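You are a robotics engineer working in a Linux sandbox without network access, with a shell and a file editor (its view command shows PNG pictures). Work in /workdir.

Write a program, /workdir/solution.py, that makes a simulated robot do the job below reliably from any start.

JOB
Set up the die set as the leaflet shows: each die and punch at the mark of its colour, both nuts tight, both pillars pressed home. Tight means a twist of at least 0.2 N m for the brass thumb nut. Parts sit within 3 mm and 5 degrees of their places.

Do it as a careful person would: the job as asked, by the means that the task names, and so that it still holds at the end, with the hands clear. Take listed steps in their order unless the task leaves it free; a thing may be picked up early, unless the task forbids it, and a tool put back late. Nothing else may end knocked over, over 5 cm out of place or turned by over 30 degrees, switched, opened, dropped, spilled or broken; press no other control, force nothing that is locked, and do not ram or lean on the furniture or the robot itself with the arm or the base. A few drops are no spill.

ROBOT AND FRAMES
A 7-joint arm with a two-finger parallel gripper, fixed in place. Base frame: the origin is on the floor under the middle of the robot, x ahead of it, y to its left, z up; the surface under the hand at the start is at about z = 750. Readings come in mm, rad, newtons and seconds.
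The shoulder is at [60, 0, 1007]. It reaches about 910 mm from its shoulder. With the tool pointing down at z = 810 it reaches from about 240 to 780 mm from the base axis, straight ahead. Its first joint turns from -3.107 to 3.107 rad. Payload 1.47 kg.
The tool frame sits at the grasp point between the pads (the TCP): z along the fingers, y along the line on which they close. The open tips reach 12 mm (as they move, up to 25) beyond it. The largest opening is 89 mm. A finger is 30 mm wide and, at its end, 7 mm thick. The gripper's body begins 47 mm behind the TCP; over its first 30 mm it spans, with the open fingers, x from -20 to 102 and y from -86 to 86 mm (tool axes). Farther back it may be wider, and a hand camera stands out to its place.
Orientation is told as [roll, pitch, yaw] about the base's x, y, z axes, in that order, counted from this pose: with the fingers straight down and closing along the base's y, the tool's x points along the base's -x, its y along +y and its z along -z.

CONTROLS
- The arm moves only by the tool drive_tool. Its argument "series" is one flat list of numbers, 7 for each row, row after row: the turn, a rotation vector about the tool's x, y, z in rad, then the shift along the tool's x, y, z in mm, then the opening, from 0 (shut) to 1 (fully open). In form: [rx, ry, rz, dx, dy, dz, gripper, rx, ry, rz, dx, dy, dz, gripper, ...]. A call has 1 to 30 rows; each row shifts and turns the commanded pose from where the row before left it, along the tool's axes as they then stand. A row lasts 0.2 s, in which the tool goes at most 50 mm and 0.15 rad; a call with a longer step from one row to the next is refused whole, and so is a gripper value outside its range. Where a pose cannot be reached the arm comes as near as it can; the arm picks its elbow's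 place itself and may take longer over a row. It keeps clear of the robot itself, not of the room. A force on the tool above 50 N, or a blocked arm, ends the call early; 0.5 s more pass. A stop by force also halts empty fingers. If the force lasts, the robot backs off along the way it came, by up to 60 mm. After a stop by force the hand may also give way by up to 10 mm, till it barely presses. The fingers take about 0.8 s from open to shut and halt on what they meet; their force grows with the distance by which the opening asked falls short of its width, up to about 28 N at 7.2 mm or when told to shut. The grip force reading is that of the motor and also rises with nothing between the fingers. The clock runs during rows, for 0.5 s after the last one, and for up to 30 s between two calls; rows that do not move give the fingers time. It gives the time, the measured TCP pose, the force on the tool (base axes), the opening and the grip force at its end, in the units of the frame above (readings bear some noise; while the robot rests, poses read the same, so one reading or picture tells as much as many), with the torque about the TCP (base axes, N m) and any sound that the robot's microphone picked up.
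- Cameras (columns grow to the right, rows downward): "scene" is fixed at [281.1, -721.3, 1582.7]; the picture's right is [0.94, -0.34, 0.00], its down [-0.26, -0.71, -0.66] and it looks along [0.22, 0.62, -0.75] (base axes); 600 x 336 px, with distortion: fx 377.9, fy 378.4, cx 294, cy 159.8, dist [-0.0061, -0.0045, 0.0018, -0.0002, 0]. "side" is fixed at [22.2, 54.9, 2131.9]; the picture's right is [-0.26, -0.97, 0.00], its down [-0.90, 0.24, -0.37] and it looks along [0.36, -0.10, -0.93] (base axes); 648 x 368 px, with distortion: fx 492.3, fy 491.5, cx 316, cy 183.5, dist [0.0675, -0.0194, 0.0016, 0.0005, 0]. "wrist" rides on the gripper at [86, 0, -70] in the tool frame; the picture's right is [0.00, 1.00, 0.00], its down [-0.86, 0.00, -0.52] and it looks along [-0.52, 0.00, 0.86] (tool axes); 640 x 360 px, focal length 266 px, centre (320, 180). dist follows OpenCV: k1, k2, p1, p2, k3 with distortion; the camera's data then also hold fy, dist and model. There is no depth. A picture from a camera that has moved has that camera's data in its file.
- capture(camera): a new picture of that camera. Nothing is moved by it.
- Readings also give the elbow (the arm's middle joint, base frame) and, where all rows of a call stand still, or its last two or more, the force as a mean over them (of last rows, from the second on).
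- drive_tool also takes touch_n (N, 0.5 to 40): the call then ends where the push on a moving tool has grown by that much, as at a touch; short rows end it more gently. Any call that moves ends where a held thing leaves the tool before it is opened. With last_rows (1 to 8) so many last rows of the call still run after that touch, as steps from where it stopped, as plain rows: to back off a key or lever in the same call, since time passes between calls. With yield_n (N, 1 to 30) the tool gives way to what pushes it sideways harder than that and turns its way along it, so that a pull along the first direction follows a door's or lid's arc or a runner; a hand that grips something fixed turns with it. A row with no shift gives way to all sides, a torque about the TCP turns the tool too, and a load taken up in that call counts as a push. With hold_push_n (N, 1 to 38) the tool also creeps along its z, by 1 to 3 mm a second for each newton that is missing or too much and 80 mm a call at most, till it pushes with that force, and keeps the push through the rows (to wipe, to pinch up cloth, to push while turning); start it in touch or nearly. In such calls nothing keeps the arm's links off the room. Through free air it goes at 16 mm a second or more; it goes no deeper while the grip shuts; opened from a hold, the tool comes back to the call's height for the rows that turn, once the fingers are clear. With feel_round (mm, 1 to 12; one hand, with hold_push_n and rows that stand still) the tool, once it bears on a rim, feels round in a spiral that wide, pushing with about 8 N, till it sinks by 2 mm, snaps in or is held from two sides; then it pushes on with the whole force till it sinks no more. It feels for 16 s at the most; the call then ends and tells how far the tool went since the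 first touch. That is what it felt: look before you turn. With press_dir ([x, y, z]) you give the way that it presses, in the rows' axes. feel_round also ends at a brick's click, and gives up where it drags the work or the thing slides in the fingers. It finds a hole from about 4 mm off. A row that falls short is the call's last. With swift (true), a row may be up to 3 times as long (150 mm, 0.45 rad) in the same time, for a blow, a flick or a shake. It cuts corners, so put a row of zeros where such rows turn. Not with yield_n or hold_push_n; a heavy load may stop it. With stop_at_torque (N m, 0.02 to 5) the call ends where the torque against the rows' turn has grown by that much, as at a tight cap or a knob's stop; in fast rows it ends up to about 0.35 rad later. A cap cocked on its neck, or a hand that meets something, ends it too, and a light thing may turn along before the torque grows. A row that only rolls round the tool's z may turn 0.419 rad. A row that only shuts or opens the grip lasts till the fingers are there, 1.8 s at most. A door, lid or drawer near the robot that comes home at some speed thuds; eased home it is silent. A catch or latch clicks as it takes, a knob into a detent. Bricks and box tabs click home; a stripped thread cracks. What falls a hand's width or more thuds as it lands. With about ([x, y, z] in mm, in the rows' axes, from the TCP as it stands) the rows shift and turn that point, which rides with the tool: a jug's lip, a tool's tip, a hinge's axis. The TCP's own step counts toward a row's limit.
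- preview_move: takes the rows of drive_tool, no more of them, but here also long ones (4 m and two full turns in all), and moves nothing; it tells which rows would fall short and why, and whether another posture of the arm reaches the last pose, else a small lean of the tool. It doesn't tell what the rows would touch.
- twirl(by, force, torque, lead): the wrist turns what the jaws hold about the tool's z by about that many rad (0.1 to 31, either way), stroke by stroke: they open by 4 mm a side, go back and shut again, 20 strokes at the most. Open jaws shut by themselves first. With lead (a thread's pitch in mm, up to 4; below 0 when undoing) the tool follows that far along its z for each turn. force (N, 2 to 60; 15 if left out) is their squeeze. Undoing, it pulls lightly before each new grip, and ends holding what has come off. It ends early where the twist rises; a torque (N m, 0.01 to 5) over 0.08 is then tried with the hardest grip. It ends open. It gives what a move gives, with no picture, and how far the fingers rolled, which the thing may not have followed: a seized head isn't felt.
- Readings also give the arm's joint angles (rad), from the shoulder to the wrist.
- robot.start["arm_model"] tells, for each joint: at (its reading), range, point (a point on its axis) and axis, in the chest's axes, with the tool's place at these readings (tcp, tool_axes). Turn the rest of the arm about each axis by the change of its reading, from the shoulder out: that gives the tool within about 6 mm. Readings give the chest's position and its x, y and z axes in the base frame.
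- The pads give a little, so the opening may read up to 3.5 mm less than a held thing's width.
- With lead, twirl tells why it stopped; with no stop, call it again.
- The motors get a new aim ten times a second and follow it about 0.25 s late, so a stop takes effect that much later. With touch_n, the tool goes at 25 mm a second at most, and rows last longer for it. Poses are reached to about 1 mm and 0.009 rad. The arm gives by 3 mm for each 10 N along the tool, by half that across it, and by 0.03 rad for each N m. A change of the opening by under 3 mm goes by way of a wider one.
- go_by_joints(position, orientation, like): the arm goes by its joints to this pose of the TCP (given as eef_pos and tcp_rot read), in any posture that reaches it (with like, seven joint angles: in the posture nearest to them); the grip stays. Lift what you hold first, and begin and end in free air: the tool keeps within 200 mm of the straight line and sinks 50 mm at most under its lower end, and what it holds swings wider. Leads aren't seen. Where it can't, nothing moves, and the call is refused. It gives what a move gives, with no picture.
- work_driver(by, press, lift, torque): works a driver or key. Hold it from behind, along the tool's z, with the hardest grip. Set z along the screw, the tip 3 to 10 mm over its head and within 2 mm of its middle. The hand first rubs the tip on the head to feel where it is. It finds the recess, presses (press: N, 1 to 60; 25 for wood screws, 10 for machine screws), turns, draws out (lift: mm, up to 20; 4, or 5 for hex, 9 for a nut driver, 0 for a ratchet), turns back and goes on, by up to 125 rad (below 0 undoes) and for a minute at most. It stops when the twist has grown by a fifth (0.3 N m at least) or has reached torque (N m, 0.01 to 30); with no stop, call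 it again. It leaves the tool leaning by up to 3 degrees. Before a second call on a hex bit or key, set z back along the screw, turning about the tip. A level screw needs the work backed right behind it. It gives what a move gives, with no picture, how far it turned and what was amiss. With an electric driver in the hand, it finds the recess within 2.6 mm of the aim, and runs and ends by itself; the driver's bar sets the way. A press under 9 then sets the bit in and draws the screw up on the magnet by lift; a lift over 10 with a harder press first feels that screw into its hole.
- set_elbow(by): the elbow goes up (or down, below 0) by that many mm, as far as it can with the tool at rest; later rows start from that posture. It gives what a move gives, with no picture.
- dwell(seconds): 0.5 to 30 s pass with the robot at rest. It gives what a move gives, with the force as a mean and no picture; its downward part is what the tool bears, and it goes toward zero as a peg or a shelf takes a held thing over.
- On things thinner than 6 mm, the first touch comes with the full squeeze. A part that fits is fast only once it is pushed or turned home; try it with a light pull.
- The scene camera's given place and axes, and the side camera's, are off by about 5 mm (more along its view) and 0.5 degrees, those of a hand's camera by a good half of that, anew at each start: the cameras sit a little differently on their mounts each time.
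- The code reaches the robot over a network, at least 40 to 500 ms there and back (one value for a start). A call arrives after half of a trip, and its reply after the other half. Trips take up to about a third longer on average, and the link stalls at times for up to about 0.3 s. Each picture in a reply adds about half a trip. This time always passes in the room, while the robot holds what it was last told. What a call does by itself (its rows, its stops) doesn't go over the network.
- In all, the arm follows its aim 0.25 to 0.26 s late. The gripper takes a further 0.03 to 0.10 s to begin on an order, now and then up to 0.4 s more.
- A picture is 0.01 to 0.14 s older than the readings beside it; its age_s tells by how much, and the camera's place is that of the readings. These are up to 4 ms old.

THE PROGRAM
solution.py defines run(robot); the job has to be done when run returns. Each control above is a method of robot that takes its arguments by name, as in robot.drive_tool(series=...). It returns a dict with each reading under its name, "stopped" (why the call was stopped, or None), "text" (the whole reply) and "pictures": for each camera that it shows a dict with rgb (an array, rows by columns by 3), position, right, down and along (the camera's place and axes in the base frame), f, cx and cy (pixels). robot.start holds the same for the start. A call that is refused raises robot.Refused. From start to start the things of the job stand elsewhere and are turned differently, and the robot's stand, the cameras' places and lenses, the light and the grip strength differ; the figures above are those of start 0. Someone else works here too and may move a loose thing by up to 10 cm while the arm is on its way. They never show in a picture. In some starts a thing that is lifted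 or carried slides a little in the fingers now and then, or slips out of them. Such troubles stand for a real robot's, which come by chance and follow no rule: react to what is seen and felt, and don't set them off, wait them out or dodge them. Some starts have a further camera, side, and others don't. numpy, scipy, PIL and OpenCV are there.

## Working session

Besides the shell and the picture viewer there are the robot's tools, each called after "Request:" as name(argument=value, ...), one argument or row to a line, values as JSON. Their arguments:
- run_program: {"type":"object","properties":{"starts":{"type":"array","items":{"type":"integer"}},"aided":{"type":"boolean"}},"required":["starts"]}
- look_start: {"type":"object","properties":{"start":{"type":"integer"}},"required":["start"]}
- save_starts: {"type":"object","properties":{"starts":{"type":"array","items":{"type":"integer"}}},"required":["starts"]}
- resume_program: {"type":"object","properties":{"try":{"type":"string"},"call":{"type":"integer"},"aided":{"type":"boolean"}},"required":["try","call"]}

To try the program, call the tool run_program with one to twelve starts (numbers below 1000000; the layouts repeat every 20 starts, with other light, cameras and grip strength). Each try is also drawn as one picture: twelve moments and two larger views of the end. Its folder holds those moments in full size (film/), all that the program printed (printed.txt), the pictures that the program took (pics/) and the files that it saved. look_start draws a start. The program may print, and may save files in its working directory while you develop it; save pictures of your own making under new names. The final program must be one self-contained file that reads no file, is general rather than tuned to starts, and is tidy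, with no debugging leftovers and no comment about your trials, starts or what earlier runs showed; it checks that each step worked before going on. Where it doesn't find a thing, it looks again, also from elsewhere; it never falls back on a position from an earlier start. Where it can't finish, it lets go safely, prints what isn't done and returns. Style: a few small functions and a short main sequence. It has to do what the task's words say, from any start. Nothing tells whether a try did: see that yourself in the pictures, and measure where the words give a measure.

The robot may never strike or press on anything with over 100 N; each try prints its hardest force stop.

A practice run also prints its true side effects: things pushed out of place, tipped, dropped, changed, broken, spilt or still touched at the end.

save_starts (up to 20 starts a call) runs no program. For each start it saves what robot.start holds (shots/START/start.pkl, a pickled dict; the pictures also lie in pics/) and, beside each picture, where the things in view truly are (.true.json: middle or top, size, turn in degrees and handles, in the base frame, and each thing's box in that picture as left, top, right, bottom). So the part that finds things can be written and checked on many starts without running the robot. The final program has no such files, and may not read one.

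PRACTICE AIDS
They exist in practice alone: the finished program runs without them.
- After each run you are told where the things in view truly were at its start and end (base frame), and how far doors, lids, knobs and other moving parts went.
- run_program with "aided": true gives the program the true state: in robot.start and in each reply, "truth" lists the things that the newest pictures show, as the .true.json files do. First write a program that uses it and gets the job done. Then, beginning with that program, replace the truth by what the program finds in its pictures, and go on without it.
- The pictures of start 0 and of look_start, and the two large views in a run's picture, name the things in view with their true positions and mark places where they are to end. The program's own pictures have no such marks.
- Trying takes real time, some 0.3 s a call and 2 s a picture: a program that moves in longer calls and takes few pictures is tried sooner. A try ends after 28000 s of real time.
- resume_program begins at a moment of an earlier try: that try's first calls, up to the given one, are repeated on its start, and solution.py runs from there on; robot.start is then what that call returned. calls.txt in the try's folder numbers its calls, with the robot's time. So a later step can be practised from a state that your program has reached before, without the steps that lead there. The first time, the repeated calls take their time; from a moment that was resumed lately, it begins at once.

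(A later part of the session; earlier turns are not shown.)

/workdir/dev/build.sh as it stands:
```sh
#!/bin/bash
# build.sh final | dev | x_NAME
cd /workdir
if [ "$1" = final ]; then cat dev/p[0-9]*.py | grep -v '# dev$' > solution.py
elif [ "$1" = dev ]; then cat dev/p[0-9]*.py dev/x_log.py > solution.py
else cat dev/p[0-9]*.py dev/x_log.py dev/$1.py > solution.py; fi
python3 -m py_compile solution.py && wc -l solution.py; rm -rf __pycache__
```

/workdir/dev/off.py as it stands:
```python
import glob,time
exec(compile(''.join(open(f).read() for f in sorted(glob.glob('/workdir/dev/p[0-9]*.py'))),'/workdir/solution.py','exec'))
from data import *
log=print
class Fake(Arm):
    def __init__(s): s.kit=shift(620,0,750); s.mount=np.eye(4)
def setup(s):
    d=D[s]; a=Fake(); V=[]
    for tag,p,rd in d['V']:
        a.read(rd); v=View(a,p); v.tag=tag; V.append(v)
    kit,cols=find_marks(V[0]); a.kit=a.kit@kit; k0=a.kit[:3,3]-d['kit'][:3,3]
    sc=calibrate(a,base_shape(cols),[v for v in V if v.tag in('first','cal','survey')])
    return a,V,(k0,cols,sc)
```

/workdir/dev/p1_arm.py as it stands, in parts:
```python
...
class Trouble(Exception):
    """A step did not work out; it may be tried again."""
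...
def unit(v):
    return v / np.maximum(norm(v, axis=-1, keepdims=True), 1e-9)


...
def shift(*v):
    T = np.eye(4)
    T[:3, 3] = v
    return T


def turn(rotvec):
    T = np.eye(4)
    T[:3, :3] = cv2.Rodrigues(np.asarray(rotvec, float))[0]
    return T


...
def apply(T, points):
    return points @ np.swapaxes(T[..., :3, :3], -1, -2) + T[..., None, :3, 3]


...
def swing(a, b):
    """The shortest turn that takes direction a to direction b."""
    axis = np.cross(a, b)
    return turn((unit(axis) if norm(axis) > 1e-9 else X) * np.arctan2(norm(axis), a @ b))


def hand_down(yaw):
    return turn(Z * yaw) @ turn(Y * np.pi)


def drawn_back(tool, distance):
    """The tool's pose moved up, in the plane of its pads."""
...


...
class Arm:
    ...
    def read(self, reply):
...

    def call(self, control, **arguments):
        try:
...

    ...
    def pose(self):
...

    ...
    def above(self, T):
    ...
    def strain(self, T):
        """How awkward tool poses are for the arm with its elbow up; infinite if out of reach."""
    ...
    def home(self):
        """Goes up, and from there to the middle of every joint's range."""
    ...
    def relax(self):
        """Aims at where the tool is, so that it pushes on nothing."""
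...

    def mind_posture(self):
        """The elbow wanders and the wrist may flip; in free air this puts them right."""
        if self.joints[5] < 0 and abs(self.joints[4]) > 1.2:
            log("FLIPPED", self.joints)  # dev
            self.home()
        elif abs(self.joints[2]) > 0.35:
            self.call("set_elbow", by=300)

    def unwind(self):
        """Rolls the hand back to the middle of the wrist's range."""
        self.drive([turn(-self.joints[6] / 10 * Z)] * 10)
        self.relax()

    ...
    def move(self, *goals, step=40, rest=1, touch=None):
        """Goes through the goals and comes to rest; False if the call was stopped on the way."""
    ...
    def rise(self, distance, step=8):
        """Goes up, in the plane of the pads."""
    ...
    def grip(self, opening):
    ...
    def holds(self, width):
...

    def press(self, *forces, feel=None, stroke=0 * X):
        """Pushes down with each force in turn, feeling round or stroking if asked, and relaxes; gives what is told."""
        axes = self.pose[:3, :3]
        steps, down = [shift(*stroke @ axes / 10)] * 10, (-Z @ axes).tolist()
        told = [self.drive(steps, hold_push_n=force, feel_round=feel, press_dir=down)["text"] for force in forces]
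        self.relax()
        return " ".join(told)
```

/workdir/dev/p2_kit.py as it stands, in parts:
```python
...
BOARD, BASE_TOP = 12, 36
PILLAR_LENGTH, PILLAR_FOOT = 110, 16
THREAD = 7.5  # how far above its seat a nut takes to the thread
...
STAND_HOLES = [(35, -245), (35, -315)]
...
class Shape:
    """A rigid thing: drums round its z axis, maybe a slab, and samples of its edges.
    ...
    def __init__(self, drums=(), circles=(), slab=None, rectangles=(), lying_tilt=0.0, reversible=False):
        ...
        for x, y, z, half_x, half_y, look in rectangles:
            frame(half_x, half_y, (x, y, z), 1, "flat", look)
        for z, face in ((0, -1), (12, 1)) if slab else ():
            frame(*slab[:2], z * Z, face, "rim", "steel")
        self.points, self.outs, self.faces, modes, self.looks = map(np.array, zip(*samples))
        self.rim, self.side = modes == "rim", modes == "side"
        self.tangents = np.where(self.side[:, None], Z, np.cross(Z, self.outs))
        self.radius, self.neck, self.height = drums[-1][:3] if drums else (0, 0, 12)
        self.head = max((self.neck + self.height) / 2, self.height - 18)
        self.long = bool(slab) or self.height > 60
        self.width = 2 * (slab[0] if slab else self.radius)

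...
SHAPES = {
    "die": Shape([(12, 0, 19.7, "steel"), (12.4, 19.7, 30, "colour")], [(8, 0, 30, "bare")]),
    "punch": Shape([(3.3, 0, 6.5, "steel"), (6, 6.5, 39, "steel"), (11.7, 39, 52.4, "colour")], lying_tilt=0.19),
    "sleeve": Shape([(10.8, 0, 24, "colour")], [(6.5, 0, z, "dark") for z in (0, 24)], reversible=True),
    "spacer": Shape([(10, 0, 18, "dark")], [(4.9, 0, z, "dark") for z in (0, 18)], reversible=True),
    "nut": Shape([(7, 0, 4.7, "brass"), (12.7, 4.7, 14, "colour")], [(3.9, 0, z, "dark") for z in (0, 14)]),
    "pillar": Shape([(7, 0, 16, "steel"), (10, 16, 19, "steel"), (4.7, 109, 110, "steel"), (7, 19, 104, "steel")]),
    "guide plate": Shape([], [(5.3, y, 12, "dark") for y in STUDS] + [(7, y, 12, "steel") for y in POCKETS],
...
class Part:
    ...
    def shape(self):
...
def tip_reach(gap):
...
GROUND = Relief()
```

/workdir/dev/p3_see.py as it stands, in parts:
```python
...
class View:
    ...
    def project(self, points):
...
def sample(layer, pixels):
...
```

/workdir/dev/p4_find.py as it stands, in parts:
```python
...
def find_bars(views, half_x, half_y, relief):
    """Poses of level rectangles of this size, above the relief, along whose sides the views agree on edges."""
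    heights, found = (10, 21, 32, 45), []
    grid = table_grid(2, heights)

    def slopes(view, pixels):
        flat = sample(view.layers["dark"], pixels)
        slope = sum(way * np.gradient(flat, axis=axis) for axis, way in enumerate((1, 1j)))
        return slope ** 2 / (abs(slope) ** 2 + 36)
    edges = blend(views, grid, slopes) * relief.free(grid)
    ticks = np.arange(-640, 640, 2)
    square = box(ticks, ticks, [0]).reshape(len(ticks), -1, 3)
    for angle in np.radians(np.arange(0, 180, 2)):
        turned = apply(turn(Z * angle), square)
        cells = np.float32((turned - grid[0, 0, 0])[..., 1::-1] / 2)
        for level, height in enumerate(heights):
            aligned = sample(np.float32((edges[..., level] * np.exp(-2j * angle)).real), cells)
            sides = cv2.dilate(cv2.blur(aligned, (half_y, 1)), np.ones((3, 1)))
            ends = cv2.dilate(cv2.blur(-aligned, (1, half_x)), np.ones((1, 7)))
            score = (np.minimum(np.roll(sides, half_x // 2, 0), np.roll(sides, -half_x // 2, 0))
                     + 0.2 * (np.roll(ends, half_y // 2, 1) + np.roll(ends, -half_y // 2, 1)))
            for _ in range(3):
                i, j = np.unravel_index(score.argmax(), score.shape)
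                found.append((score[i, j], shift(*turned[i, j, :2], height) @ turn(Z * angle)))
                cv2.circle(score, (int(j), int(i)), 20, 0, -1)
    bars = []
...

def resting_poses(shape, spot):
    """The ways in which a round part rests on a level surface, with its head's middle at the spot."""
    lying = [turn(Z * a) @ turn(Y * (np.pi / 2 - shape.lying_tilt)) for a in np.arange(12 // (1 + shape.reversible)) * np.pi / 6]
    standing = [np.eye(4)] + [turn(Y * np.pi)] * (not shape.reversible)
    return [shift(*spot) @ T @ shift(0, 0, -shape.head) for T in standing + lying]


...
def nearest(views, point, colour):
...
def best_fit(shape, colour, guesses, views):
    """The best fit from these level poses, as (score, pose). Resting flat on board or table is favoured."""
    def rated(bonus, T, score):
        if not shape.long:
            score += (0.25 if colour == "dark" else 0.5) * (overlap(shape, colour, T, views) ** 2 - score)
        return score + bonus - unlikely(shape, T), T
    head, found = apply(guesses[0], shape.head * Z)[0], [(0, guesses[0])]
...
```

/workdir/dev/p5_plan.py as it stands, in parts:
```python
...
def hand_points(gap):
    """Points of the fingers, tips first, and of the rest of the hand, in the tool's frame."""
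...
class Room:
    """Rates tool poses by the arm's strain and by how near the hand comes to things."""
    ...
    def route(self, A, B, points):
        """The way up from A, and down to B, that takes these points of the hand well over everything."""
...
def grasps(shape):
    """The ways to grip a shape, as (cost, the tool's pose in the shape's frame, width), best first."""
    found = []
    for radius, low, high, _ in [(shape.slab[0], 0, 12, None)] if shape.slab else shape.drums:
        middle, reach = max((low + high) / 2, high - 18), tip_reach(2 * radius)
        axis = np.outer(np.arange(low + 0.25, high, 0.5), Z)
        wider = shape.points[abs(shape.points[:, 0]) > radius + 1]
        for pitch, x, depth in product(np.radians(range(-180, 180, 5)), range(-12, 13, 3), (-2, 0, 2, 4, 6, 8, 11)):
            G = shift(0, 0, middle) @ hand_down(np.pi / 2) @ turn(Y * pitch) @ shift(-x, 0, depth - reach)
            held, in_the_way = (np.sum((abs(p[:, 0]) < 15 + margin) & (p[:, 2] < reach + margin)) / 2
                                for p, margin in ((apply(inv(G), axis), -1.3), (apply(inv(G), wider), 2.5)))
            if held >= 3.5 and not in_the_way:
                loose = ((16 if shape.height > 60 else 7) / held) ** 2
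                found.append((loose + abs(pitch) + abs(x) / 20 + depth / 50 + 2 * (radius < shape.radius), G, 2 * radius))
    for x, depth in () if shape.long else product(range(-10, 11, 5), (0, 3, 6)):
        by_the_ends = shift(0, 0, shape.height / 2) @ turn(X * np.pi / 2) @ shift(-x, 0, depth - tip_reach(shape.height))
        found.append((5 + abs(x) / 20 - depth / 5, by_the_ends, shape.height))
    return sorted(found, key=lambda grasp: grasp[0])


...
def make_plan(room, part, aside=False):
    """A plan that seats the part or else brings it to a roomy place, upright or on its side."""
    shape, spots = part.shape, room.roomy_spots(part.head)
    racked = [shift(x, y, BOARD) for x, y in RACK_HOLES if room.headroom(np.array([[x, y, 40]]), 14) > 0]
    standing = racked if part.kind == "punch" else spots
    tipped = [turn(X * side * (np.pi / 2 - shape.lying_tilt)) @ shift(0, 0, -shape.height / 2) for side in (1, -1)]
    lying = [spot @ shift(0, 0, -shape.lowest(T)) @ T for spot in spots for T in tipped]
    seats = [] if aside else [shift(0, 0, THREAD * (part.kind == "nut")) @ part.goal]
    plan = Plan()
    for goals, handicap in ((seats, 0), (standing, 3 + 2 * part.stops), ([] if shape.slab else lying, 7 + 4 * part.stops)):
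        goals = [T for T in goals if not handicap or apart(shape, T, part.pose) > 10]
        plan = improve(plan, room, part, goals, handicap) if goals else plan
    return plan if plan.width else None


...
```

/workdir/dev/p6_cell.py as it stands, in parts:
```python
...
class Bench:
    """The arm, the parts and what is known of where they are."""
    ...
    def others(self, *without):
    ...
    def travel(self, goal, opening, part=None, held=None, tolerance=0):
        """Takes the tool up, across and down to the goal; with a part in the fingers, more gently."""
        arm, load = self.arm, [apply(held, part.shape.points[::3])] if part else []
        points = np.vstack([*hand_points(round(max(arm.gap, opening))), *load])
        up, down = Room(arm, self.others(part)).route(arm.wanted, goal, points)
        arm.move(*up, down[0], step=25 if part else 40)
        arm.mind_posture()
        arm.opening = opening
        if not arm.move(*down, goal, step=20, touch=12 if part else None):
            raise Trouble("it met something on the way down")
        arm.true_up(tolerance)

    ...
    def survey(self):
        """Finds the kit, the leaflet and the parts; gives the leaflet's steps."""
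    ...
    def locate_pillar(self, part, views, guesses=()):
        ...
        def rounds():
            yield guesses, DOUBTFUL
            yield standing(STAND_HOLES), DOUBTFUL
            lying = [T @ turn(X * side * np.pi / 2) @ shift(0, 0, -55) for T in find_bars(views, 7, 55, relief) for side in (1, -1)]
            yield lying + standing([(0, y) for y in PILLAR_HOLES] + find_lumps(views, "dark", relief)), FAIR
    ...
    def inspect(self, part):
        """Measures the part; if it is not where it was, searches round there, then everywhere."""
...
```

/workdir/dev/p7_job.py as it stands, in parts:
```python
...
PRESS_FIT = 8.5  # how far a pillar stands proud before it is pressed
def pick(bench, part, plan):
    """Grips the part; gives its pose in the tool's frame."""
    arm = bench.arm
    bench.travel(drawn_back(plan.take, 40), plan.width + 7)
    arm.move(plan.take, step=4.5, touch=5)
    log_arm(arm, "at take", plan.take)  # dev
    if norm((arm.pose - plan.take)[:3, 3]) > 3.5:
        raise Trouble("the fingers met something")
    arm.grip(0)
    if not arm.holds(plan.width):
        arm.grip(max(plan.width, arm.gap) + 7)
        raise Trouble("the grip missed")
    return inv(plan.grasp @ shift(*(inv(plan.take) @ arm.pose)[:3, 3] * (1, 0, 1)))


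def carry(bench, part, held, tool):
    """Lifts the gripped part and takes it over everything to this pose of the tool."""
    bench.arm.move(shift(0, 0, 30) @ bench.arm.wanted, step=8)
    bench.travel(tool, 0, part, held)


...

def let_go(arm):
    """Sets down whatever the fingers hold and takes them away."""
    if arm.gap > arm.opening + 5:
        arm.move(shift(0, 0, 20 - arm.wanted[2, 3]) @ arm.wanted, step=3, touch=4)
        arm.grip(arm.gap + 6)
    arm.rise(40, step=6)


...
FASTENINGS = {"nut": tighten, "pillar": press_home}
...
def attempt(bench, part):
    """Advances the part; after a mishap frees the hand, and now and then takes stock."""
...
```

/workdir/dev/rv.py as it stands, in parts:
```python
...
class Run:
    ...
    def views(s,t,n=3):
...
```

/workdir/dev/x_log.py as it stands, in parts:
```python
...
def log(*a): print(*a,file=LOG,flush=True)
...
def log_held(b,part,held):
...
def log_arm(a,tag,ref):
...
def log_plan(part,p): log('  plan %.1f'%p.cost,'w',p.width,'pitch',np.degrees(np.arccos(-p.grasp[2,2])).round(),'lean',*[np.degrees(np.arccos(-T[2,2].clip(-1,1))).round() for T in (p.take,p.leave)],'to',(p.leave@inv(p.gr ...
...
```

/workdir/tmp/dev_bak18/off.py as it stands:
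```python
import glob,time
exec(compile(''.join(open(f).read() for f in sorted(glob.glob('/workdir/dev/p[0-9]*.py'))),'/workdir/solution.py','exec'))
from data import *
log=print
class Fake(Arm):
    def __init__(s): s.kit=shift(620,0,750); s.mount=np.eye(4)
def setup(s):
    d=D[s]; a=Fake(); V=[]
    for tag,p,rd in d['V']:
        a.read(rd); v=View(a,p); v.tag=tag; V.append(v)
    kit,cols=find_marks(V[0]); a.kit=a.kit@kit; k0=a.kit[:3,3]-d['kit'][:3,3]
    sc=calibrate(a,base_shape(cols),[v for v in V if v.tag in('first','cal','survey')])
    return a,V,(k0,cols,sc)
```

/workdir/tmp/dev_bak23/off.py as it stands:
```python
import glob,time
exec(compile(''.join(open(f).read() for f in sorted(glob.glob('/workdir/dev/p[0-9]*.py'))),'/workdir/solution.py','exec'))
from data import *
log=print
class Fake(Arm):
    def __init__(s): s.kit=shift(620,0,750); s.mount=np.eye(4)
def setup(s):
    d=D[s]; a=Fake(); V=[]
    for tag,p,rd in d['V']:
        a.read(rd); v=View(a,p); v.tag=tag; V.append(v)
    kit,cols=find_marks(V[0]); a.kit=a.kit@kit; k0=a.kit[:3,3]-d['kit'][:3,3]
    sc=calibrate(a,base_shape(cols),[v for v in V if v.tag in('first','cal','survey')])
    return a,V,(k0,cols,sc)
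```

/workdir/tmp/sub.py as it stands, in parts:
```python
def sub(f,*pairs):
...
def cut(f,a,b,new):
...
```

```bash
cd /workdir && cat > tmp/t31.py <<'EOF'
import sys,re; sys.path.insert(0,'dev')
from rv import *
S=SHAPES['pillar']
def lying(foot,top):
    foot,top=np.array(foot,float),np.array(top,float); return shift(*foot)@swing(Z,unit(top-foot))
ims=[]
for run,sets,true in (('023_start72',((1603,3),(1645,3),(2427,16)),((114.7,127.5,18),(17,178,18))),('023_start63',((1340,3),(1510,16)),((75.8,-282.3,20.2),(154.7,-358.6,13.1))),('023_start72',((1514,3),),((35,-245,12),(35,-245,122)))):
    R=Run(run); T=lying(*true)
    for t,n in sets:
        for v in nearest(R.views(t,n),apply(T,55*Z)[0],'dark')[:3]:
            ax=T[:3,2]; ac=unit(np.cross(ax,v.pose[:3,3]-T[:3,3]))
            P=T[:3,3]+np.arange(-20,130,.25)[None,:,None]*ax+np.arange(-15,15,.25)[:,None,None]*ac
            im=cv2.remap(np.asarray(v.rgb),v.project(P),None,cv2.INTER_CUBIC)
            for z in (0,16,19,104,110): im[:8,int((z+20)*4)]=(255,0,0); im[-8:,int((z+20)*4)]=(255,0,0)
            for r in (-7,7): im[int((r+15)*4),::12]=(255,0,0)
            ims.append(im)
ims+= [ims[0]*0]*(len(ims)%2)
Image.fromarray(np.hstack([np.vstack(ims[:len(ims)//2]),np.vstack(ims[len(ims)//2:])])).save('tmp/v.png')
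EOF
OMP_NUM_THREADS=1 timeout 570 python3 tmp/t31.py
```

```text
(no output)
```

View /workdir/tmp/v.png

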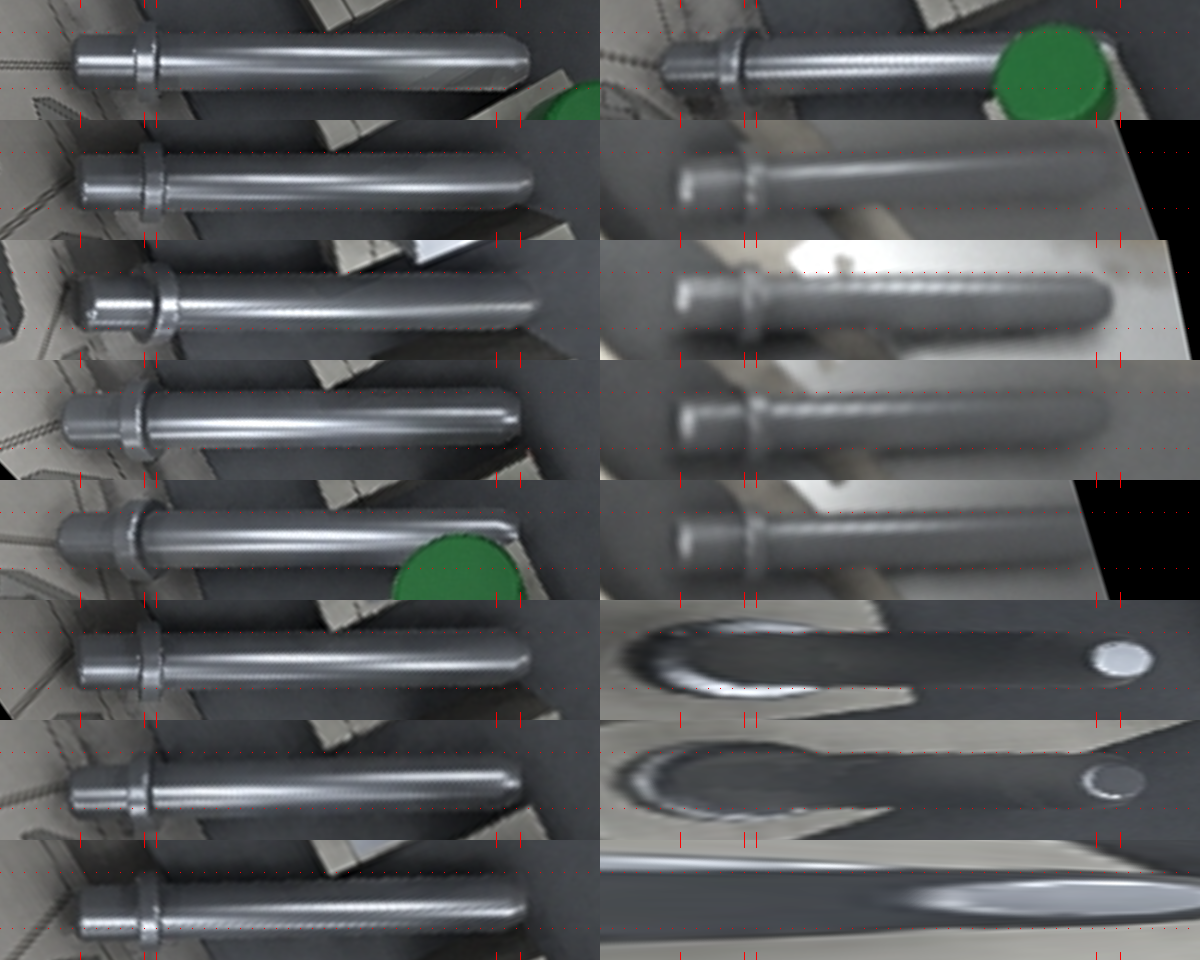

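```bash
cd /workdir && cat tmp/sub.py; cat > tmp/e24.py <<'EOF'
exec(open('tmp/sub.py').read())
sub('dev/p2_kit.py','PILLAR_LENGTH, PILLAR_FOOT = 110, 16','PILLAR_LENGTH, PILLAR_FOOT = 110, 16',
 '''Shape([(7, 0, 16, "steel"), (10, 16, 19, "steel"), (4.7, 109, 110, "steel"), (7, 19, 104, "steel")]),''',
 '''Shape([(7, 0, 16, "steel"), (10, 16, 20, "steel"), (4.7, 109, 111, "steel"), (7, 20, 104, "steel")], lying_tilt=-0.035),''',
 'self.head = max((self.neck + self.height) / 2, self.height - 18)','self.head = (self.neck + self.height) / 2')
sub('dev/p4_find.py','''    """Poses of level rectangles of this size, above the relief, along whose sides the views agree on edges."""
''','''    """Poses of level rectangles of this size, above the relief, whose sides the views show as edges that run no farther."""
''','''    ticks = np.arange(-640, 640, 2)
''','''    ticks, side = np.arange(-640, 640, 2), np.pad(np.full((1, half_y), 1 / half_y), ((0, 0), (15, 15)), constant_values=-0.02)
''','cv2.blur(aligned, (half_y, 1))','cv2.filter2D(aligned, -1, side)',
'''def resting_poses(''','''def sheen(T, views):
    """The share of a lying pillar's length that shows the bright streak of polished steel, less what shows past its ends."""
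    along, shares = np.arange(-26, PILLAR_LENGTH + 27, 2), []
    for view in views:
        across = unit(np.cross(T[:3, 2], view.pose[:3, 3] - T[:3, 3]))
        strip = apply(T, np.outer(along, Z))[:, None] + np.outer(range(-7, 8), across)
        dark = sample(view.layers["dark"], view.project(strip))
        flanks = np.minimum(np.maximum.accumulate(dark, 1), np.maximum.accumulate(dark[:, ::-1], 1)[:, ::-1])
        streak = np.clip((flanks - dark).sum(1) / 80 - 0.2, 0, 1)
        shares.append(streak[14:-14].mean() - max(streak[:10].mean(), streak[-10:].mean()))
    return np.mean(shares)


def resting_poses(''')
EOF
python3 tmp/e24.py; cat > tmp/t30.py <<'EOF'
import sys,re; sys.path.insert(0,'dev')
from rv import *
S=SHAPES['pillar']
for run,sets,true in (('023_start72',((1556,3),(1603,3),(1645,3),(1834,3),(2004,3),(2427,16)),((115,127.5,18),(18,177,19))),('023_start63',((1340,3),(1365,3),(1510,16)),None)):
    R=Run(run)
    for t,n in sets:
        V=R.views(t,n); t0=time.time()
        bars=find_bars(V,int(sys.argv[1]),55,GROUND); t1=time.time()
        res=[]
        for k,B in enumerate(bars):
            for side in (1,-1):
                s,T=best_fit(S,'dark',[B@turn(X*side*(np.pi/2+.035))@shift(0,0,-55)],V)
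                W=nearest(V,apply(T,55*Z)[0],'dark')
                g=sheen(T,W) if W else 0
                res.append((s/2+g/2,s,g,k,T))
        res.sort(key=lambda r:-r[0]); print(run,t,n)
        out=[]
        for r in res:
            if all(norm((r[4]-o[4])[:3,3])>3 for o in out) and sum(norm(apply(r[4],55*Z)-apply(o[4],55*Z))<20 for o in out)<2: out.append(r)
        for r in out[:3]: print('   %.2f s %.2f sheen %.2f bar %d'%r[:4],r[4][:3,3],apply(r[4],110*Z)[0])
EOF
OMP_NUM_THREADS=1 timeout 570 python3 tmp/t30.py 4
```

```text
def sub(f,*pairs):
    s=open(f).read()
    for a,b in zip(pairs[::2],pairs[1::2]):
        assert a in s,(f,a); s=s.replace(a,b)
    open(f,'w').write(s)
def cut(f,a,b,new):
    s=open(f).read(); i=s.index(a); j=s.index(b,i) if b else len(s); open(f,'w').write(s[:i]+new+s[j:])
023_start72 1556 3
   0.70 s 0.52 sheen 0.88 bar 11 [115.1 126.6  22.8] [ 16.6 175.3  19. ]
   0.68 s 0.46 sheen 0.90 bar 11 [ 17.5 174.5  22.8] [116.3 126.2  19. ]
   0.62 s 0.49 sheen 0.74 bar 20 [139.9  -6.2  13.7] [161.9 101.5  16.7]
023_start72 1603 3
   0.69 s 0.49 sheen 0.90 bar 4 [115.5 127.9  19.6] [ 17.  176.3  13.6]
   0.65 s 0.55 sheen 0.76 bar 0 [113.3 123.   22.8] [ 18.4 178.5  19. ]
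   0.38 s 0.28 sheen 0.47 bar 23 [ 23.2 169.1  47.3] [117.7 115.2  31.3]
023_start72 1645 3
   0.70 s 0.48 sheen 0.93 bar 0 [ 19.1 171.6  22.8] [118.1 123.7  19. ]
   0.70 s 0.54 sheen 0.85 bar 0 [114.6 125.3  22.8] [ 15.6 173.2  19. ]
   0.27 s 0.29 sheen 0.25 bar 5 [ 31.3 346.9  41.2] [ -0.6 241.7  37.4]
023_start72 1834 3
   0.73 s 0.56 sheen 0.90 bar 0 [115.3 125.3  22.8] [ 17.3 175.2  19. ]
   0.68 s 0.57 sheen 0.79 bar 3 [ 19.4 170.6  22.8] [116.8 119.6  19. ]
   0.47 s 0.43 sheen 0.52 bar 16 [ 24.3 151.4  48.7] [115.4  89.9  44.8]
023_start72 2004 3
   0.71 s 0.53 sheen 0.88 bar 0 [115.9 127.6  22.8] [ 15.  171.3  19. ]
   0.66 s 0.47 sheen 0.86 bar 0 [ 18.5 170.3  22.8] [118.9 125.6  19. ]
   0.29 s 0.27 sheen 0.30 bar 21 [-186.3  391.2   10.8] [-185.2  281.3    7. ]
023_start72 2427 16
   0.65 s 0.50 sheen 0.79 bar 1 [114.5 126.6  22.8] [ 17.6 178.5  19. ]
   0.62 s 0.42 sheen 0.81 bar 21 [114.3 125.9  18.8] [ 20.2 182.5  25.9]
   0.41 s 0.42 sheen 0.41 bar 0 [134.4 -56.3  10.8] [ 134.8 -166.2    7. ]
023_start63 1340 3
   0.45 s 0.48 sheen 0.41 bar 19 [  76.1 -281.9   18.6] [ 154.5 -358.9   14.7]
   0.42 s 0.48 sheen 0.36 bar 11 [ 152.6 -155.4   10.8] [156.2 -45.5   7. ]
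   0.42 s 0.50 sheen 0.34 bar 24 [151.1 -45.6  18. ] [ 153.3 -155.3   10.5]
023_start63 1365 3
   0.48 s 0.51 sheen 0.45 bar 22 [  75.2 -282.5   19.6] [ 155.6 -357.5   15.7]
   0.40 s 0.39 sheen 0.40 bar 13 [ 147.4 -152.6   22.8] [151.3 -42.8  19. ]
   0.38 s 0.39 sheen 0.37 bar 22 [ 154.4 -357.9   22.8] [  74.4 -282.5   19. ]
023_start63 1510 16
   0.45 s 0.53 sheen 0.36 bar 13 [ 148.8 -156.3   18.5] [155.7 -47.3   5.2]
   0.40 s 0.47 sheen 0.33 bar 5 [154.6 -51.8   8.2] [ 149.5 -161.4   16.1]
   0.33 s 0.38 sheen 0.29 bar 8 [150.2 -25.9  20.9] [ 154.4 -134.7    5.1]
```

```bash
cd /workdir && cat > tmp/e25.py <<'EOF'
exec(open('tmp/sub.py').read())
cut('dev/p4_find.py','def sheen(','def resting_poses(','''def sheen(T, views):
    """How well a lying pillar shows as a bright streak that is broken by the collar and stops at the ends."""
    along, shares = np.arange(-26, PILLAR_LENGTH + 27, 2), []
    for view in views:
        across = unit(np.cross(T[:3, 2], view.pose[:3, 3] - T[:3, 3]))
        dark = sample(view.layers["dark"], view.project(apply(T, np.outer(along, Z))[:, None] + np.outer(range(-7, 8), across)))
        flanks = np.minimum(np.maximum.accumulate(dark, 1), np.maximum.accumulate(dark[:, ::-1], 1)[:, ::-1])
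        streak = np.clip((flanks - dark).sum(1) / 80 - 0.2, 0, 1)
        collar, shaft = (abs(np.diff(dark[abs(along - z) < 8, 3:-3], axis=0)).mean() + 1 for z in (18, PILLAR_LENGTH - 18))
        shares.append(streak[14:-14].mean() - max(streak[:10].mean(), streak[-10:].mean()) + 0.4 * (collar - shaft) / (collar + shaft))
    return np.mean(shares)


''')
sub('dev/p4_find.py','''        return score + bonus - unlikely''','''        elif not shape.slab and abs(T[2, 2]) < 0.7:
            score += 0.4 * (sheen(T, views) - score)
        return score + bonus - unlikely''')
sub('dev/p6_cell.py','''[T @ turn(X * side * np.pi / 2) @ shift(0, 0, -55) for T in find_bars(views, 7, 55, relief) for side in (1, -1)]''',
 '''[T @ tipped for T in find_bars(views, 4, 55, relief) for tipped in part.shape.tipped]''')
sub('dev/p2_kit.py','''        self.long = bool''','''        self.tipped = [turn(X * side * (np.pi / 2 - lying_tilt)) @ shift(0, 0, -self.height / 2) for side in (1, -1)]
        self.long = bool''')
sub('dev/p5_plan.py','''    tipped = [turn(X * side * (np.pi / 2 - shape.lying_tilt)) @ shift(0, 0, -shape.height / 2) for side in (1, -1)]
''','','for T in tipped]','for T in shape.tipped]')
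cut('dev/p5_plan.py','        middle, reach = max((low','    for x, depth in () if shape.long','''        reach, shaft = tip_reach(2 * radius), high - low > 50
        middles = range(low + 15, high - 15, 10) if shaft else [(low + high) / 2]
        axis = np.outer(np.arange(low + 0.25, high, 0.5), Z)
        wider = shape.points[abs(shape.points[:, 0]) > radius + 1]
        for middle, pitch, x, depth in product(middles, np.radians(range(-180, 180, 5)), range(-12, 13, 12 if shaft else 3), (-2, 0, 2, 4, 6, 8, 11)):
            G = shift(0, 0, middle) @ hand_down(np.pi / 2) @ turn(Y * pitch) @ shift(-x, 0, depth - reach)
            held, in_the_way = (np.sum((abs(p[:, 0]) < 15 + margin) & (p[:, 2] < reach + margin)) / 2
                                for p, margin in ((apply(inv(G), axis), -1.3), (apply(inv(G), wider), 2.5)))
            if held >= 3.5 and not in_the_way and not (shaft and apply(inv(G), shape.points)[:, 2].min() < -33):
                loose = (28 / held) ** 2 + abs(middle - shape.height / 2) / 40 if shaft else (7 / held) ** 2
                found.append((loose + abs(pitch) + abs(x) / 20 + depth / 50 + 2 * (radius < shape.radius), G, 2 * radius))
''')
cut('dev/p1_arm.py','    def mind_posture(','    def unwind(','''    def raise_elbow(self):
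        if abs(self.joints[2]) > 0.35:
            self.call("set_elbow", by=300)

    def flipped(self):
        """Whether shoulder or wrist has gone over backwards, from where its joints soon reach their limits."""
        return any(self.joints[bend] < 0 and abs(self.joints[roll]) > 1.3 for bend, roll in ((1, 2), (5, 4)))

''')
sub('dev/p1_arm.py','''    def press(self''','''    def caught(self):
        """Whether the held thing resists being moved to either side, as in a hole."""
        here, pushes = self.wanted, []
        for aside in (3, -3, 0):
            self.move(here @ shift(0, aside, 0), step=1.5, rest=3)
            pushes.append(self.force @ self.measured[:3, 1])
        log("   caught", np.array(pushes))  # dev
        return pushes[1] - pushes[0] > 4

    def press(self''')
cut('dev/p6_cell.py','        arm, load = self.arm,','        arm.opening = opening','''        arm, room = self.arm, Room(self.arm, self.others(part))
        load = [apply(held, part.shape.points[::3]) + slide * Z for slide in (0, part.shape.height / 4)] if part else []
        points = np.vstack([*hand_points(round(max(arm.gap, opening))), *load])
        for again in (False, True):
            up, down = room.route(arm.wanted, goal, points)
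            arm.move(*up, down[0], step=25 if part else 40)
            arm.raise_elbow()
            if again or not arm.flipped():
                break
            log("FLIPPED", arm.joints)  # dev
            arm.home()
''')
sub('dev/p7_job.py','arm.mind_posture()','arm.raise_elbow()')
cut('dev/p7_job.py','def carry(','def let_go(','''def carry(bench, part, held, tool, depth, proud):
    """Takes the gripped part to a place this deep and lowers it till it bears, feeling for the way in if it stands too proud."""
    arm = bench.arm
    arm.move(shift(0, 0, 30) @ arm.wanted, step=8)
    bench.travel(shift(0, 0, depth + max(18, part.shape.height / 2.5)) @ tool, 0, part, held)
    log_held(bench, part, held)  # dev
    arm.move(shift(0, 0, -6) @ tool, step=3, touch=5)
    log_arm(arm, "down", tool)  # dev
    for force, feel, tolerance in ((6, None, 1), (10, 4, 2), (13, 4, 2.5)):
        if arm.above(tool) > proud + tolerance:
            arm.press(force, feel=feel)
            log_arm(arm, "felt" if feel else "pushed", tool)  # dev
    arm.relax()


def transfer(bench, part, plan):
    """Carries out a plan. A part that can't be seated is put back where it was."""
    arm = bench.arm
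    log_plan(part, plan)  # dev
    held = pick(bench, part, plan)
    leave, proud = plan.leave @ inv(held @ plan.grasp), PRESS_FIT if part.kind == "pillar" and plan.final else 0
    try:
        carry(bench, part, held, leave, plan.depth, proud)
        if arm.above(leave) > max(proud + 2.5, plan.depth - 8) and not arm.caught():
            raise Trouble("it would not go in")
        part.stops += not plan.final
    except Trouble:
        if arm.holds(plan.width):
            carry(bench, part, held, plan.take, 20, 8)
        raise
    finally:
        part.pose = arm.pose @ held
    arm.grip(plan.width + 5)
    arm.rise(max(30, part.shape.height / 2), step=5)


''')
EOF
python3 tmp/e25.py; OMP_NUM_THREADS=1 timeout 570 python3 tmp/t30.py 4 | awk 'NR%4!=0'; cat tmp/t4.py
```

```text
023_start72 1556 3
   0.95 s 0.78 sheen 1.12 bar 11 [115.1 126.6  22.8] [ 16.6 175.3  19. ]
   0.88 s 0.66 sheen 1.09 bar 1 [115.1 125.4  16.6] [ 18.9 178.5  12.8]
023_start72 1603 3
   0.97 s 0.75 sheen 1.18 bar 4 [115.5 127.9  19.6] [ 17.  176.3  13.6]
   0.92 s 0.75 sheen 1.08 bar 0 [114.1 124.6  22. ] [ 18.4 178.6  17.7]
023_start72 1645 3
   0.93 s 0.78 sheen 1.09 bar 0 [114.6 125.3  22.8] [ 15.6 173.2  19. ]
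   0.91 s 0.75 sheen 1.06 bar 1 [114.1 123.7  20.2] [ 18.1 177.3  16.4]
023_start72 1834 3
   1.01 s 0.83 sheen 1.20 bar 0 [115.3 125.3  22.8] [ 17.3 175.2  19. ]
   0.97 s 0.78 sheen 1.16 bar 1 [115.5 115.   27.5] [ 19.4 168.5  23.6]
023_start72 2004 3
   0.97 s 0.79 sheen 1.14 bar 0 [115.9 127.6  22.8] [ 15.  171.3  19. ]
   0.92 s 0.73 sheen 1.10 bar 4 [115.4 126.8  17.2] [ 16.9 175.8  15.9]
023_start72 2427 16
   0.87 s 0.73 sheen 1.02 bar 1 [114.5 126.6  22.8] [ 17.6 178.5  19. ]
   0.80 s 0.63 sheen 0.96 bar 21 [114.3 125.9  18.8] [ 20.2 182.5  25.9]
023_start63 1340 3
   0.62 s 0.57 sheen 0.68 bar 19 [  76.1 -281.9   18.6] [ 154.5 -358.9   14.7]
   0.51 s 0.51 sheen 0.52 bar 24 [154.2 -43.5  10.8] [ 154.5 -153.4    7. ]
023_start63 1365 3
   0.66 s 0.60 sheen 0.72 bar 22 [  75.2 -282.5   19.6] [ 155.6 -357.5   15.7]
   0.45 s 0.33 sheen 0.56 bar 20 [146.8 -53.7  26.9] [ 147.6 -163.6   23. ]
023_start63 1510 16
   0.50 s 0.40 sheen 0.59 bar 11 [ 142.2 -181.1   36.8] [145.  -71.2  33. ]
   0.48 s 0.46 sheen 0.49 bar 24 [152.6 -56.2  12.3] [ 146.1 -165.4   24.4]
import sys; sys.path.insert(0,'dev')
import off
from off import *
def play(a,steps,leaf,show=5):
    P=[p for st in steps for p in st]+[Part('leaflet','paper',None,leaf,True)]; out=[]
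    for st in steps:
        todo=sorted(st,key=lambda p:p.pose[2,2]>.9); fails=0
        while todo and fails<12:
            p=todo[0]; t=time.time()
            pl=make_plan(Room(a,[q for q in P if q is not p]),p)
            if not pl:
                out.append(f'NONE {p} {p.head.round()} {p.pose[:3,2]}')
                dist=lambda o:norm((apply(o.pose,o.shape.points)-p.head)[:,:2],axis=1).min()
                near=sorted((q for q in P if q is not p and not q.done and dist(q)<120),key=dist)
                for n,q in enumerate(near,1):
                    if make_plan(Room(a,[r for r in P if r not in [p]+near[:n]]),p):
                        pl=make_plan(Room(a,[r for r in P if r is not q]),q,q.kind!=p.kind)
                        if pl: p=q; break
                else:
                    try:
                        tool,st_=plan_roll(Room(a,[q for q in P if q is not p]),p); p.pose=shift(*st_/2)@p.pose; out.append(f'ROLL {st_}'); fails+=2
                    except Trouble: todo=todo[1:]+todo[:1]; fails+=6
                    continue
            lean=[round(np.degrees(np.arccos(-T[2,2].clip(-1,1)))) for T in (pl.grasp,pl.take,pl.leave)]
            end=pl.leave@inv(pl.grasp)
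            if pl.cost>show or not pl.final or time.time()-t>8: out.append(f'{p} {pl.cost:.1f} w{pl.width} {lean} {"d%.0f"%(end[2,3]-p.goal[2,3]) if pl.final else "STOP"+str(end[[0,1,2,2],[3,3,3,2]].round().astype(int))} {time.time()-t:.0f}s')
            if pl.final: todo.remove(p); p.pose=p.goal; p.done=True
            else:
                low=p.shape.lowest(end); p.pose=shift(0,0,(12 if low>11 else 0)-low)@end; fails+=1; p.stops+=1
        for p in todo: p.pose=p.goal; out.append(f'FAILED {p}')
    return out
if __name__=='__main__':
  for s in sys.argv[1:]:
    kit,S=pickle.load(open(f'tmp/lay{s}.pkl','rb')); a=Fake(); a.kit=kit; t0=time.time()
    print(s,' | '.join(play(a,[[Part(*p) for p in st] for st in S],pickle.load(open('tmp/leaflets.pkl','rb'))[int(s)])),round(time.time()-t0),flush=True)
```

```bash
cd /workdir && cat > tmp/e26.py <<'EOF'
exec(open('tmp/sub.py').read())
sub('dev/p7_job.py','drawn_back(plan.take, 40), plan.width + 7','drawn_back(plan.take, part.shape.clearance + 10), plan.width + 7',
 'arm.rise(max(30, part.shape.height / 2), step=5)','arm.rise(part.shape.clearance, step=5)',
 'depth + max(18, part.shape.height / 2.5)','depth + 0.6 * part.shape.clearance')
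sub('dev/p2_kit.py','''        self.long = bool(slab) or self.height > 60
''','''        self.long, self.clearance = bool(slab) or self.height > 60, max(30, self.height - 35)
''')
EOF
python3 tmp/e26.py; cat > dev/x_drop.py <<'EOF'

def run(robot):
    bench = Bench(robot); arm=bench.arm
    steps=bench.survey(); pillars=steps[4]
    rng=np.random.default_rng(int(abs(robot.start['pictures']['scene']['position'][0])*10))
    pickle.dump([(p.kind,p.colour,p.goal,p.pose) for p in bench.parts],open('parts.pkl','wb'))
    for k in range(4):
        p=pillars[k%2]; p.troubles=p.stops=0
        if k>1 and not p.done: continue
        p.done=False
        try:
            bench.inspect(p); plan=make_plan(Room(arm,bench.others(p)),p); log_plan(p,plan)
            if k==0 and rng.random()<.5:
                s=rng.uniform(8,35); log('EVENT slide',s)
                _pick=pick
                def slid(b,part,pl):
                    t=pl.take; pl.take=shift(0,0,s)@t; h=_pick(b,part,pl); pl.take=t; return h
                globals()['pick']=slid
                try: transfer(bench,p,plan)
                finally: globals()['pick']=_pick
            else:
                held=pick(bench,p,plan); arm.move(shift(0,0,30)@arm.wanted,step=8)
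                f=np.clip(rng.uniform(-.2,1.2),0,1); at=(1-f)*np.array([*STAND_HOLES[k%2],0])+f*p.goal[:3,3]; at[2]=110 if 0<f<1 else rng.uniform(60,110)
                tool=shift(*at-p.goal[:3,3])@plan.leave
                if np.isinf(arm.strain(tool)): tool=shift(*at-p.goal[:3,3])@turn(-.35*Y)@plan.leave; tool=shift(*at-(tool@held)[:3,3])@tool
                bench.travel(tool,0,p,held); log_held(bench,p,held)
                log('EVENT drop',at); arm.grip(18); p.pose=arm.pose@held; arm.rise(40)
        except Trouble as e:
            log('SETUP TROUBLE',e)
            with suppress(Trouble): let_go(arm)
        FASTENINGS['pillar']=press_home if k>1 else (lambda b,p: True)
        for _ in range(9):
            if not p.done and p.troubles<3: attempt(bench,p)
        log('RESULT',k,p.done,p.troubles); print('RESULT',k,p.done,p.troubles)
EOF
dev/build.sh dev; (OMP_NUM_THREADS=1 timeout 570 python3 dev/mock.py > tmp/mock.txt 2>&1 &) ; OMP_NUM_THREADS=1 timeout 500 python3 - <<'EOF'
import sys; sys.path.insert(0,'dev')
from off import *
t=time.time(); print(len(grasps(SHAPES['pillar'])),time.time()-t)
for s in (0,3,12):
    kit,S=pickle.load(open(f'tmp/lay{s}.pkl','rb')); a=Fake(); a.kit=kit
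    steps=[[Part(*p) for p in st] for st in S]; P=[p for st in steps for p in st]+[Part('leaflet','paper',None,pickle.load(open('tmp/leaflets.pkl','rb'))[s],True)]
    for st in steps[:4]:
        for p in st: p.pose=p.goal
    for p in steps[4]:
        t=time.time(); pl=make_plan(Room(a,[q for q in P if q is not p]),p)
        print(s,round(pl.cost,1),'tip at',apply(pl.grasp,25*Z)[0].round(),[round(np.degrees(np.arccos(-T[2,2].clip(-1,1)))) for T in (pl.grasp,pl.take,pl.leave)],pl.depth,round(time.time()-t,1)); p.pose=p.goal
    p=steps[4][0]
    for foot,top in (((114.7,127.5,19),(17,178,19)),((75.8,-282.3,20.2),(154.7,-358.6,13.1)),((-70,-200,22),(-20,-100-200,19)),((70,50,22),(72,-60,19))):
        foot,top=np.array(foot,float),np.array(top,float); p.pose=shift(*foot)@swing(Z,unit(top-foot))
        t=time.time(); pl=make_plan(Room(a,[q for q in P if q is not p]),p)
        print('  lying',foot,pl and (round(pl.cost,1),pl.final,'tip at',apply(pl.grasp,25*Z)[0].round(),[round(np.degrees(np.arccos(-T[2,2].clip(-1,1)))) for T in (pl.grasp,pl.take,pl.leave)],pl.depth),round(time.time()-t,1))
EOF
sleep 45; cat tmp/mock.txt
```

```text
1340 solution.py
8064 1.3859975337982178
0 0.5 tip at [ 0.  1. 57.] [15, 15, 15] 15.75 0.2
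0 0.8 tip at [ 0.  1. 57.] [20, 20, 20] 15.75 0.1
  lying [114.7 127.5  19. ] (np.float64(11.8), False, 'tip at', array([ 0.,  0., 12.]), [75, 15, 17], np.float64(17.33317572721784)) 1.6
  lying [  75.8 -282.3   20.2] (np.float64(14.0), False, 'tip at', array([ 0.,  3., 30.]), [120, 26, 28], np.float64(-0.25)) 2.8
  lying [ -70. -200.   22.] (np.float64(9.4), False, 'tip at', array([-0., -1., -5.]), [75, 17, 17], np.float64(-0.25)) 2.0
  lying [70. 50. 22.] (np.float64(11.7), False, 'tip at', array([ 0.,  1., -4.]), [85, 7, 7], np.float64(17.33317572721784)) 1.9
3 0.5 tip at [ 0.  1. 57.] [15, 15, 15] 15.75 0.2
3 0.8 tip at [ 0.  1. 57.] [20, 20, 20] 15.75 0.2
  lying [114.7 127.5  19. ] (np.float64(10.9), False, 'tip at', array([-0., -0., -5.]), [70, 20, 22], np.float64(20.818001554637036)) 1.6
  lying [  75.8 -282.3   20.2] (np.float64(14.0), False, 'tip at', array([ 0.,  3., 30.]), [120, 26, 28], np.float64(-0.25)) 2.7
  lying [ -70. -200.   22.] (np.float64(9.4), False, 'tip at', array([-0., -1., -5.]), [75, 17, 17], np.float64(-0.25)) 2.1
  lying [70. 50. 22.] (np.float64(11.7), False, 'tip at', array([ 0.,  1., -4.]), [85, 7, 7], np.float64(-0.25)) 2.0
12 0.3 tip at [ 0.  0. 57.] [5, 5, 5] 15.75 0.1
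12 0.4 tip at [ 0.  0. 57.] [10, 10, 10] 15.75 0.2
  lying [114.7 127.5  19. ] (np.float64(13.3), False, 'tip at', array([-0., -3., 24.]), [80, 10, 12], np.float64(-0.25)) 1.4
  lying [  75.8 -282.3   20.2] (np.float64(12.7), False, 'tip at', array([ 0.,  0., 24.]), [110, 16, 18], np.float64(-0.25)) 2.6
  lying [ -70. -200.   22.] (np.float64(9.2), False, 'tip at', array([-0., -0., -5.]), [65, 27, 27], np.float64(-0.25)) 1.7
  lying [70. 50. 22.] (np.float64(11.5), False, 'tip at', array([ 0.,  1., -4.]), [85, 7, 7], np.float64(-0.25)) 2.0
```

```bash
cd /workdir && cat tmp/mock.txt; cat > tmp/e27.py <<'EOF'
exec(open('tmp/sub.py').read())
cut('dev/p5_plan.py','''    found = []
    for radius, low''','    for x, depth in () if shape.long','''    found, tall = [], shape.height > 60
    for radius, low, high, _ in [(shape.slab[0], 0, 12, None)] if shape.slab else shape.drums:
        middles = range(low + 15, high - 15, 10) or [(low + high) / 2]
        axis, reach = np.outer(np.arange(low + 0.25, high, 0.5), Z), tip_reach(2 * radius)
        wider = shape.points[abs(shape.points[:, 0]) > radius + 1]
        for middle, pitch, x, depth in product(middles, np.radians(range(-180, 180, 5)),
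                                               range(-12, 13, 6 if tall else 3), (-2, 0, 2, 4, 6, 8, 11)):
            G = shift(0, 0, middle) @ hand_down(np.pi / 2) @ turn(Y * pitch) @ shift(-x, 0, depth - reach)
            held, in_the_way = (np.sum((abs(p[:, 0]) < 15 + margin) & (p[:, 2] < reach + margin)) / 2
                                for p, margin in ((apply(inv(G), axis), -1.3), (apply(inv(G), wider), 2.5)))
            if held >= 3.5 and not in_the_way and not (tall and apply(inv(G), shape.points)[:, 2].min() < -33):
                loose = (7 / held) ** 2 + tall * (15 / held + abs(middle - shape.height / 2) / 30)
                found.append((loose + abs(pitch) + abs(x) / 20 + depth / 50 + 2 * (radius < shape.radius), G, 2 * radius))
''')
EOF
python3 tmp/e27.py; cat > tmp/t32.py <<'EOF'
import sys; sys.path.insert(0,'dev')
from off import *
t=time.time(); print(len(grasps(SHAPES['pillar'])),time.time()-t)
def show(pl): return pl and f'{pl.cost:.1f} {pl.final} w{pl.width} tip {apply(pl.grasp,25*Z)[0].round()} {[round(np.degrees(np.arccos(-T[2,2].clip(-1,1)))) for T in (pl.grasp,pl.take,pl.leave)]} {(pl.leave@inv(pl.grasp))[[0,1,2,2],[3,3,3,2]].round()} d{pl.depth:.0f}'
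for s in (0,12):
    kit,S=pickle.load(open(f'tmp/lay{s}.pkl','rb')); a=Fake(); a.kit=kit
    steps=[[Part(*p) for p in st] for st in S]; P=[p for st in steps for p in st]+[Part('leaflet','paper',None,pickle.load(open('tmp/leaflets.pkl','rb'))[s],True)]
    for st in steps[:4]:
        for p in st: p.pose=p.goal
    for p in steps[4]:
        t=time.time(); pl=make_plan(Room(a,[q for q in P if q is not p]),p)
        print(s,show(pl)); p.pose=p.goal
    p=steps[4][0]
    for foot,top in (((114.7,127.5,19),(17,178,19)),((75.8,-282.3,20.2),(154.7,-358.6,13.1)),((-70,-200,22.6),(-20,-100-200,19)),((70,50,22.6),(72,-60,19))):
        foot,top=np.array(foot,float),np.array(top,float); p.pose=shift(*foot)@swing(Z,unit(top-foot)); p.stops=0
        for k in range(3):
            t=time.time(); pl=make_plan(Room(a,[q for q in P if q is not p]),p)
            print('  lying' if k==0 else '     then',foot,show(pl),round(time.time()-t,1))
            if not pl or pl.final: break
            p.pose=pl.leave@inv(pl.grasp); p.stops+=1
EOF
OMP_NUM_THREADS=1 python3 tmp/t32.py; cat tmp/mock.txt
```

```text
9386 1.399273157119751
0 0.5 True w14 tip [ 0.  1. 57.] [15, 15, 15] [  0. 122.  20.   1.] d16
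0 0.7 True w14 tip [ 0.  1. 57.] [20, 20, 20] [   0. -122.   20.    1.] d16
  lying [114.7 127.5  19. ] 10.6 True w14 tip [ 0.  3. 33.] [60, 30, 60] [  0. 122.  23.   1.] d13 1.4
  lying [  75.8 -282.3   20.2] 14.1 False w14 tip [ 0.  0. 65.] [125, 31, 33] [-100. -238.   26.   -0.] d-3 3.8
     then [  75.8 -282.3   20.2] 5.6 True w14 tip [ 0.  0. 55.] [65, 29, 65] [ -0. 122.  20.   1.] d16 1.4
  lying [ -70.  -200.    22.6] 9.2 False w14 tip [-0. -2. 55.] [90, 2, 2] [-100. -238.   23.   -0.] d-0 2.6
     then [ -70.  -200.    22.6] 8.7 True w14 tip [ 0.  3. 40.] [60, 33, 60] [  0. 122.  20.   1.] d16 1.5
  lying [70.  50.  22.6] 13.1 False w14 tip [ 0.  1. 43.] [95, 3, 3] [-120.  252.   23.   -0.] d17 2.9
     then [70.  50.  22.6] 4.7 True w14 tip [ 0.  0. 55.] [65, 27, 65] [ -0. 122.  20.   1.] d16 0.9
12 0.3 True w14 tip [ 0.  0. 57.] [5, 5, 5] [  0. 122.  20.   1.] d16
12 0.4 True w14 tip [ 0.  0. 57.] [10, 10, 10] [  -0. -122.   20.    1.] d16
  lying [114.7 127.5  19. ] 10.1 True w14 tip [ 0.  3. 33.] [60, 30, 60] [  0. 122.  23.   1.] d13 1.3
  lying [  75.8 -282.3   20.2] 12.5 False w14 tip [ 0.  1. 68.] [120, 26, 28] [-100. -238.   23.   -0.] d-0 3.8
     then [  75.8 -282.3   20.2] 4.5 True w14 tip [ 0.  0. 55.] [65, 27, 65] [  0. 122.  20.   1.] d16 0.8
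  lying [ -70.  -200.    22.6] 5.8 True w14 tip [ 0.  0. 45.] [65, 27, 65] [  0. 122.  20.   1.] d16 1.1
  lying [70.  50.  22.6] 13.0 False w14 tip [ 0.  1. 43.] [95, 3, 3] [-100. -332.   23.   -0.] d-0 2.9
     then [70.  50.  22.6] 4.9 True w14 tip [ 0.  0. 55.] [65, 27, 65] [  0. 122.  20.   1.] d16 0.9
```

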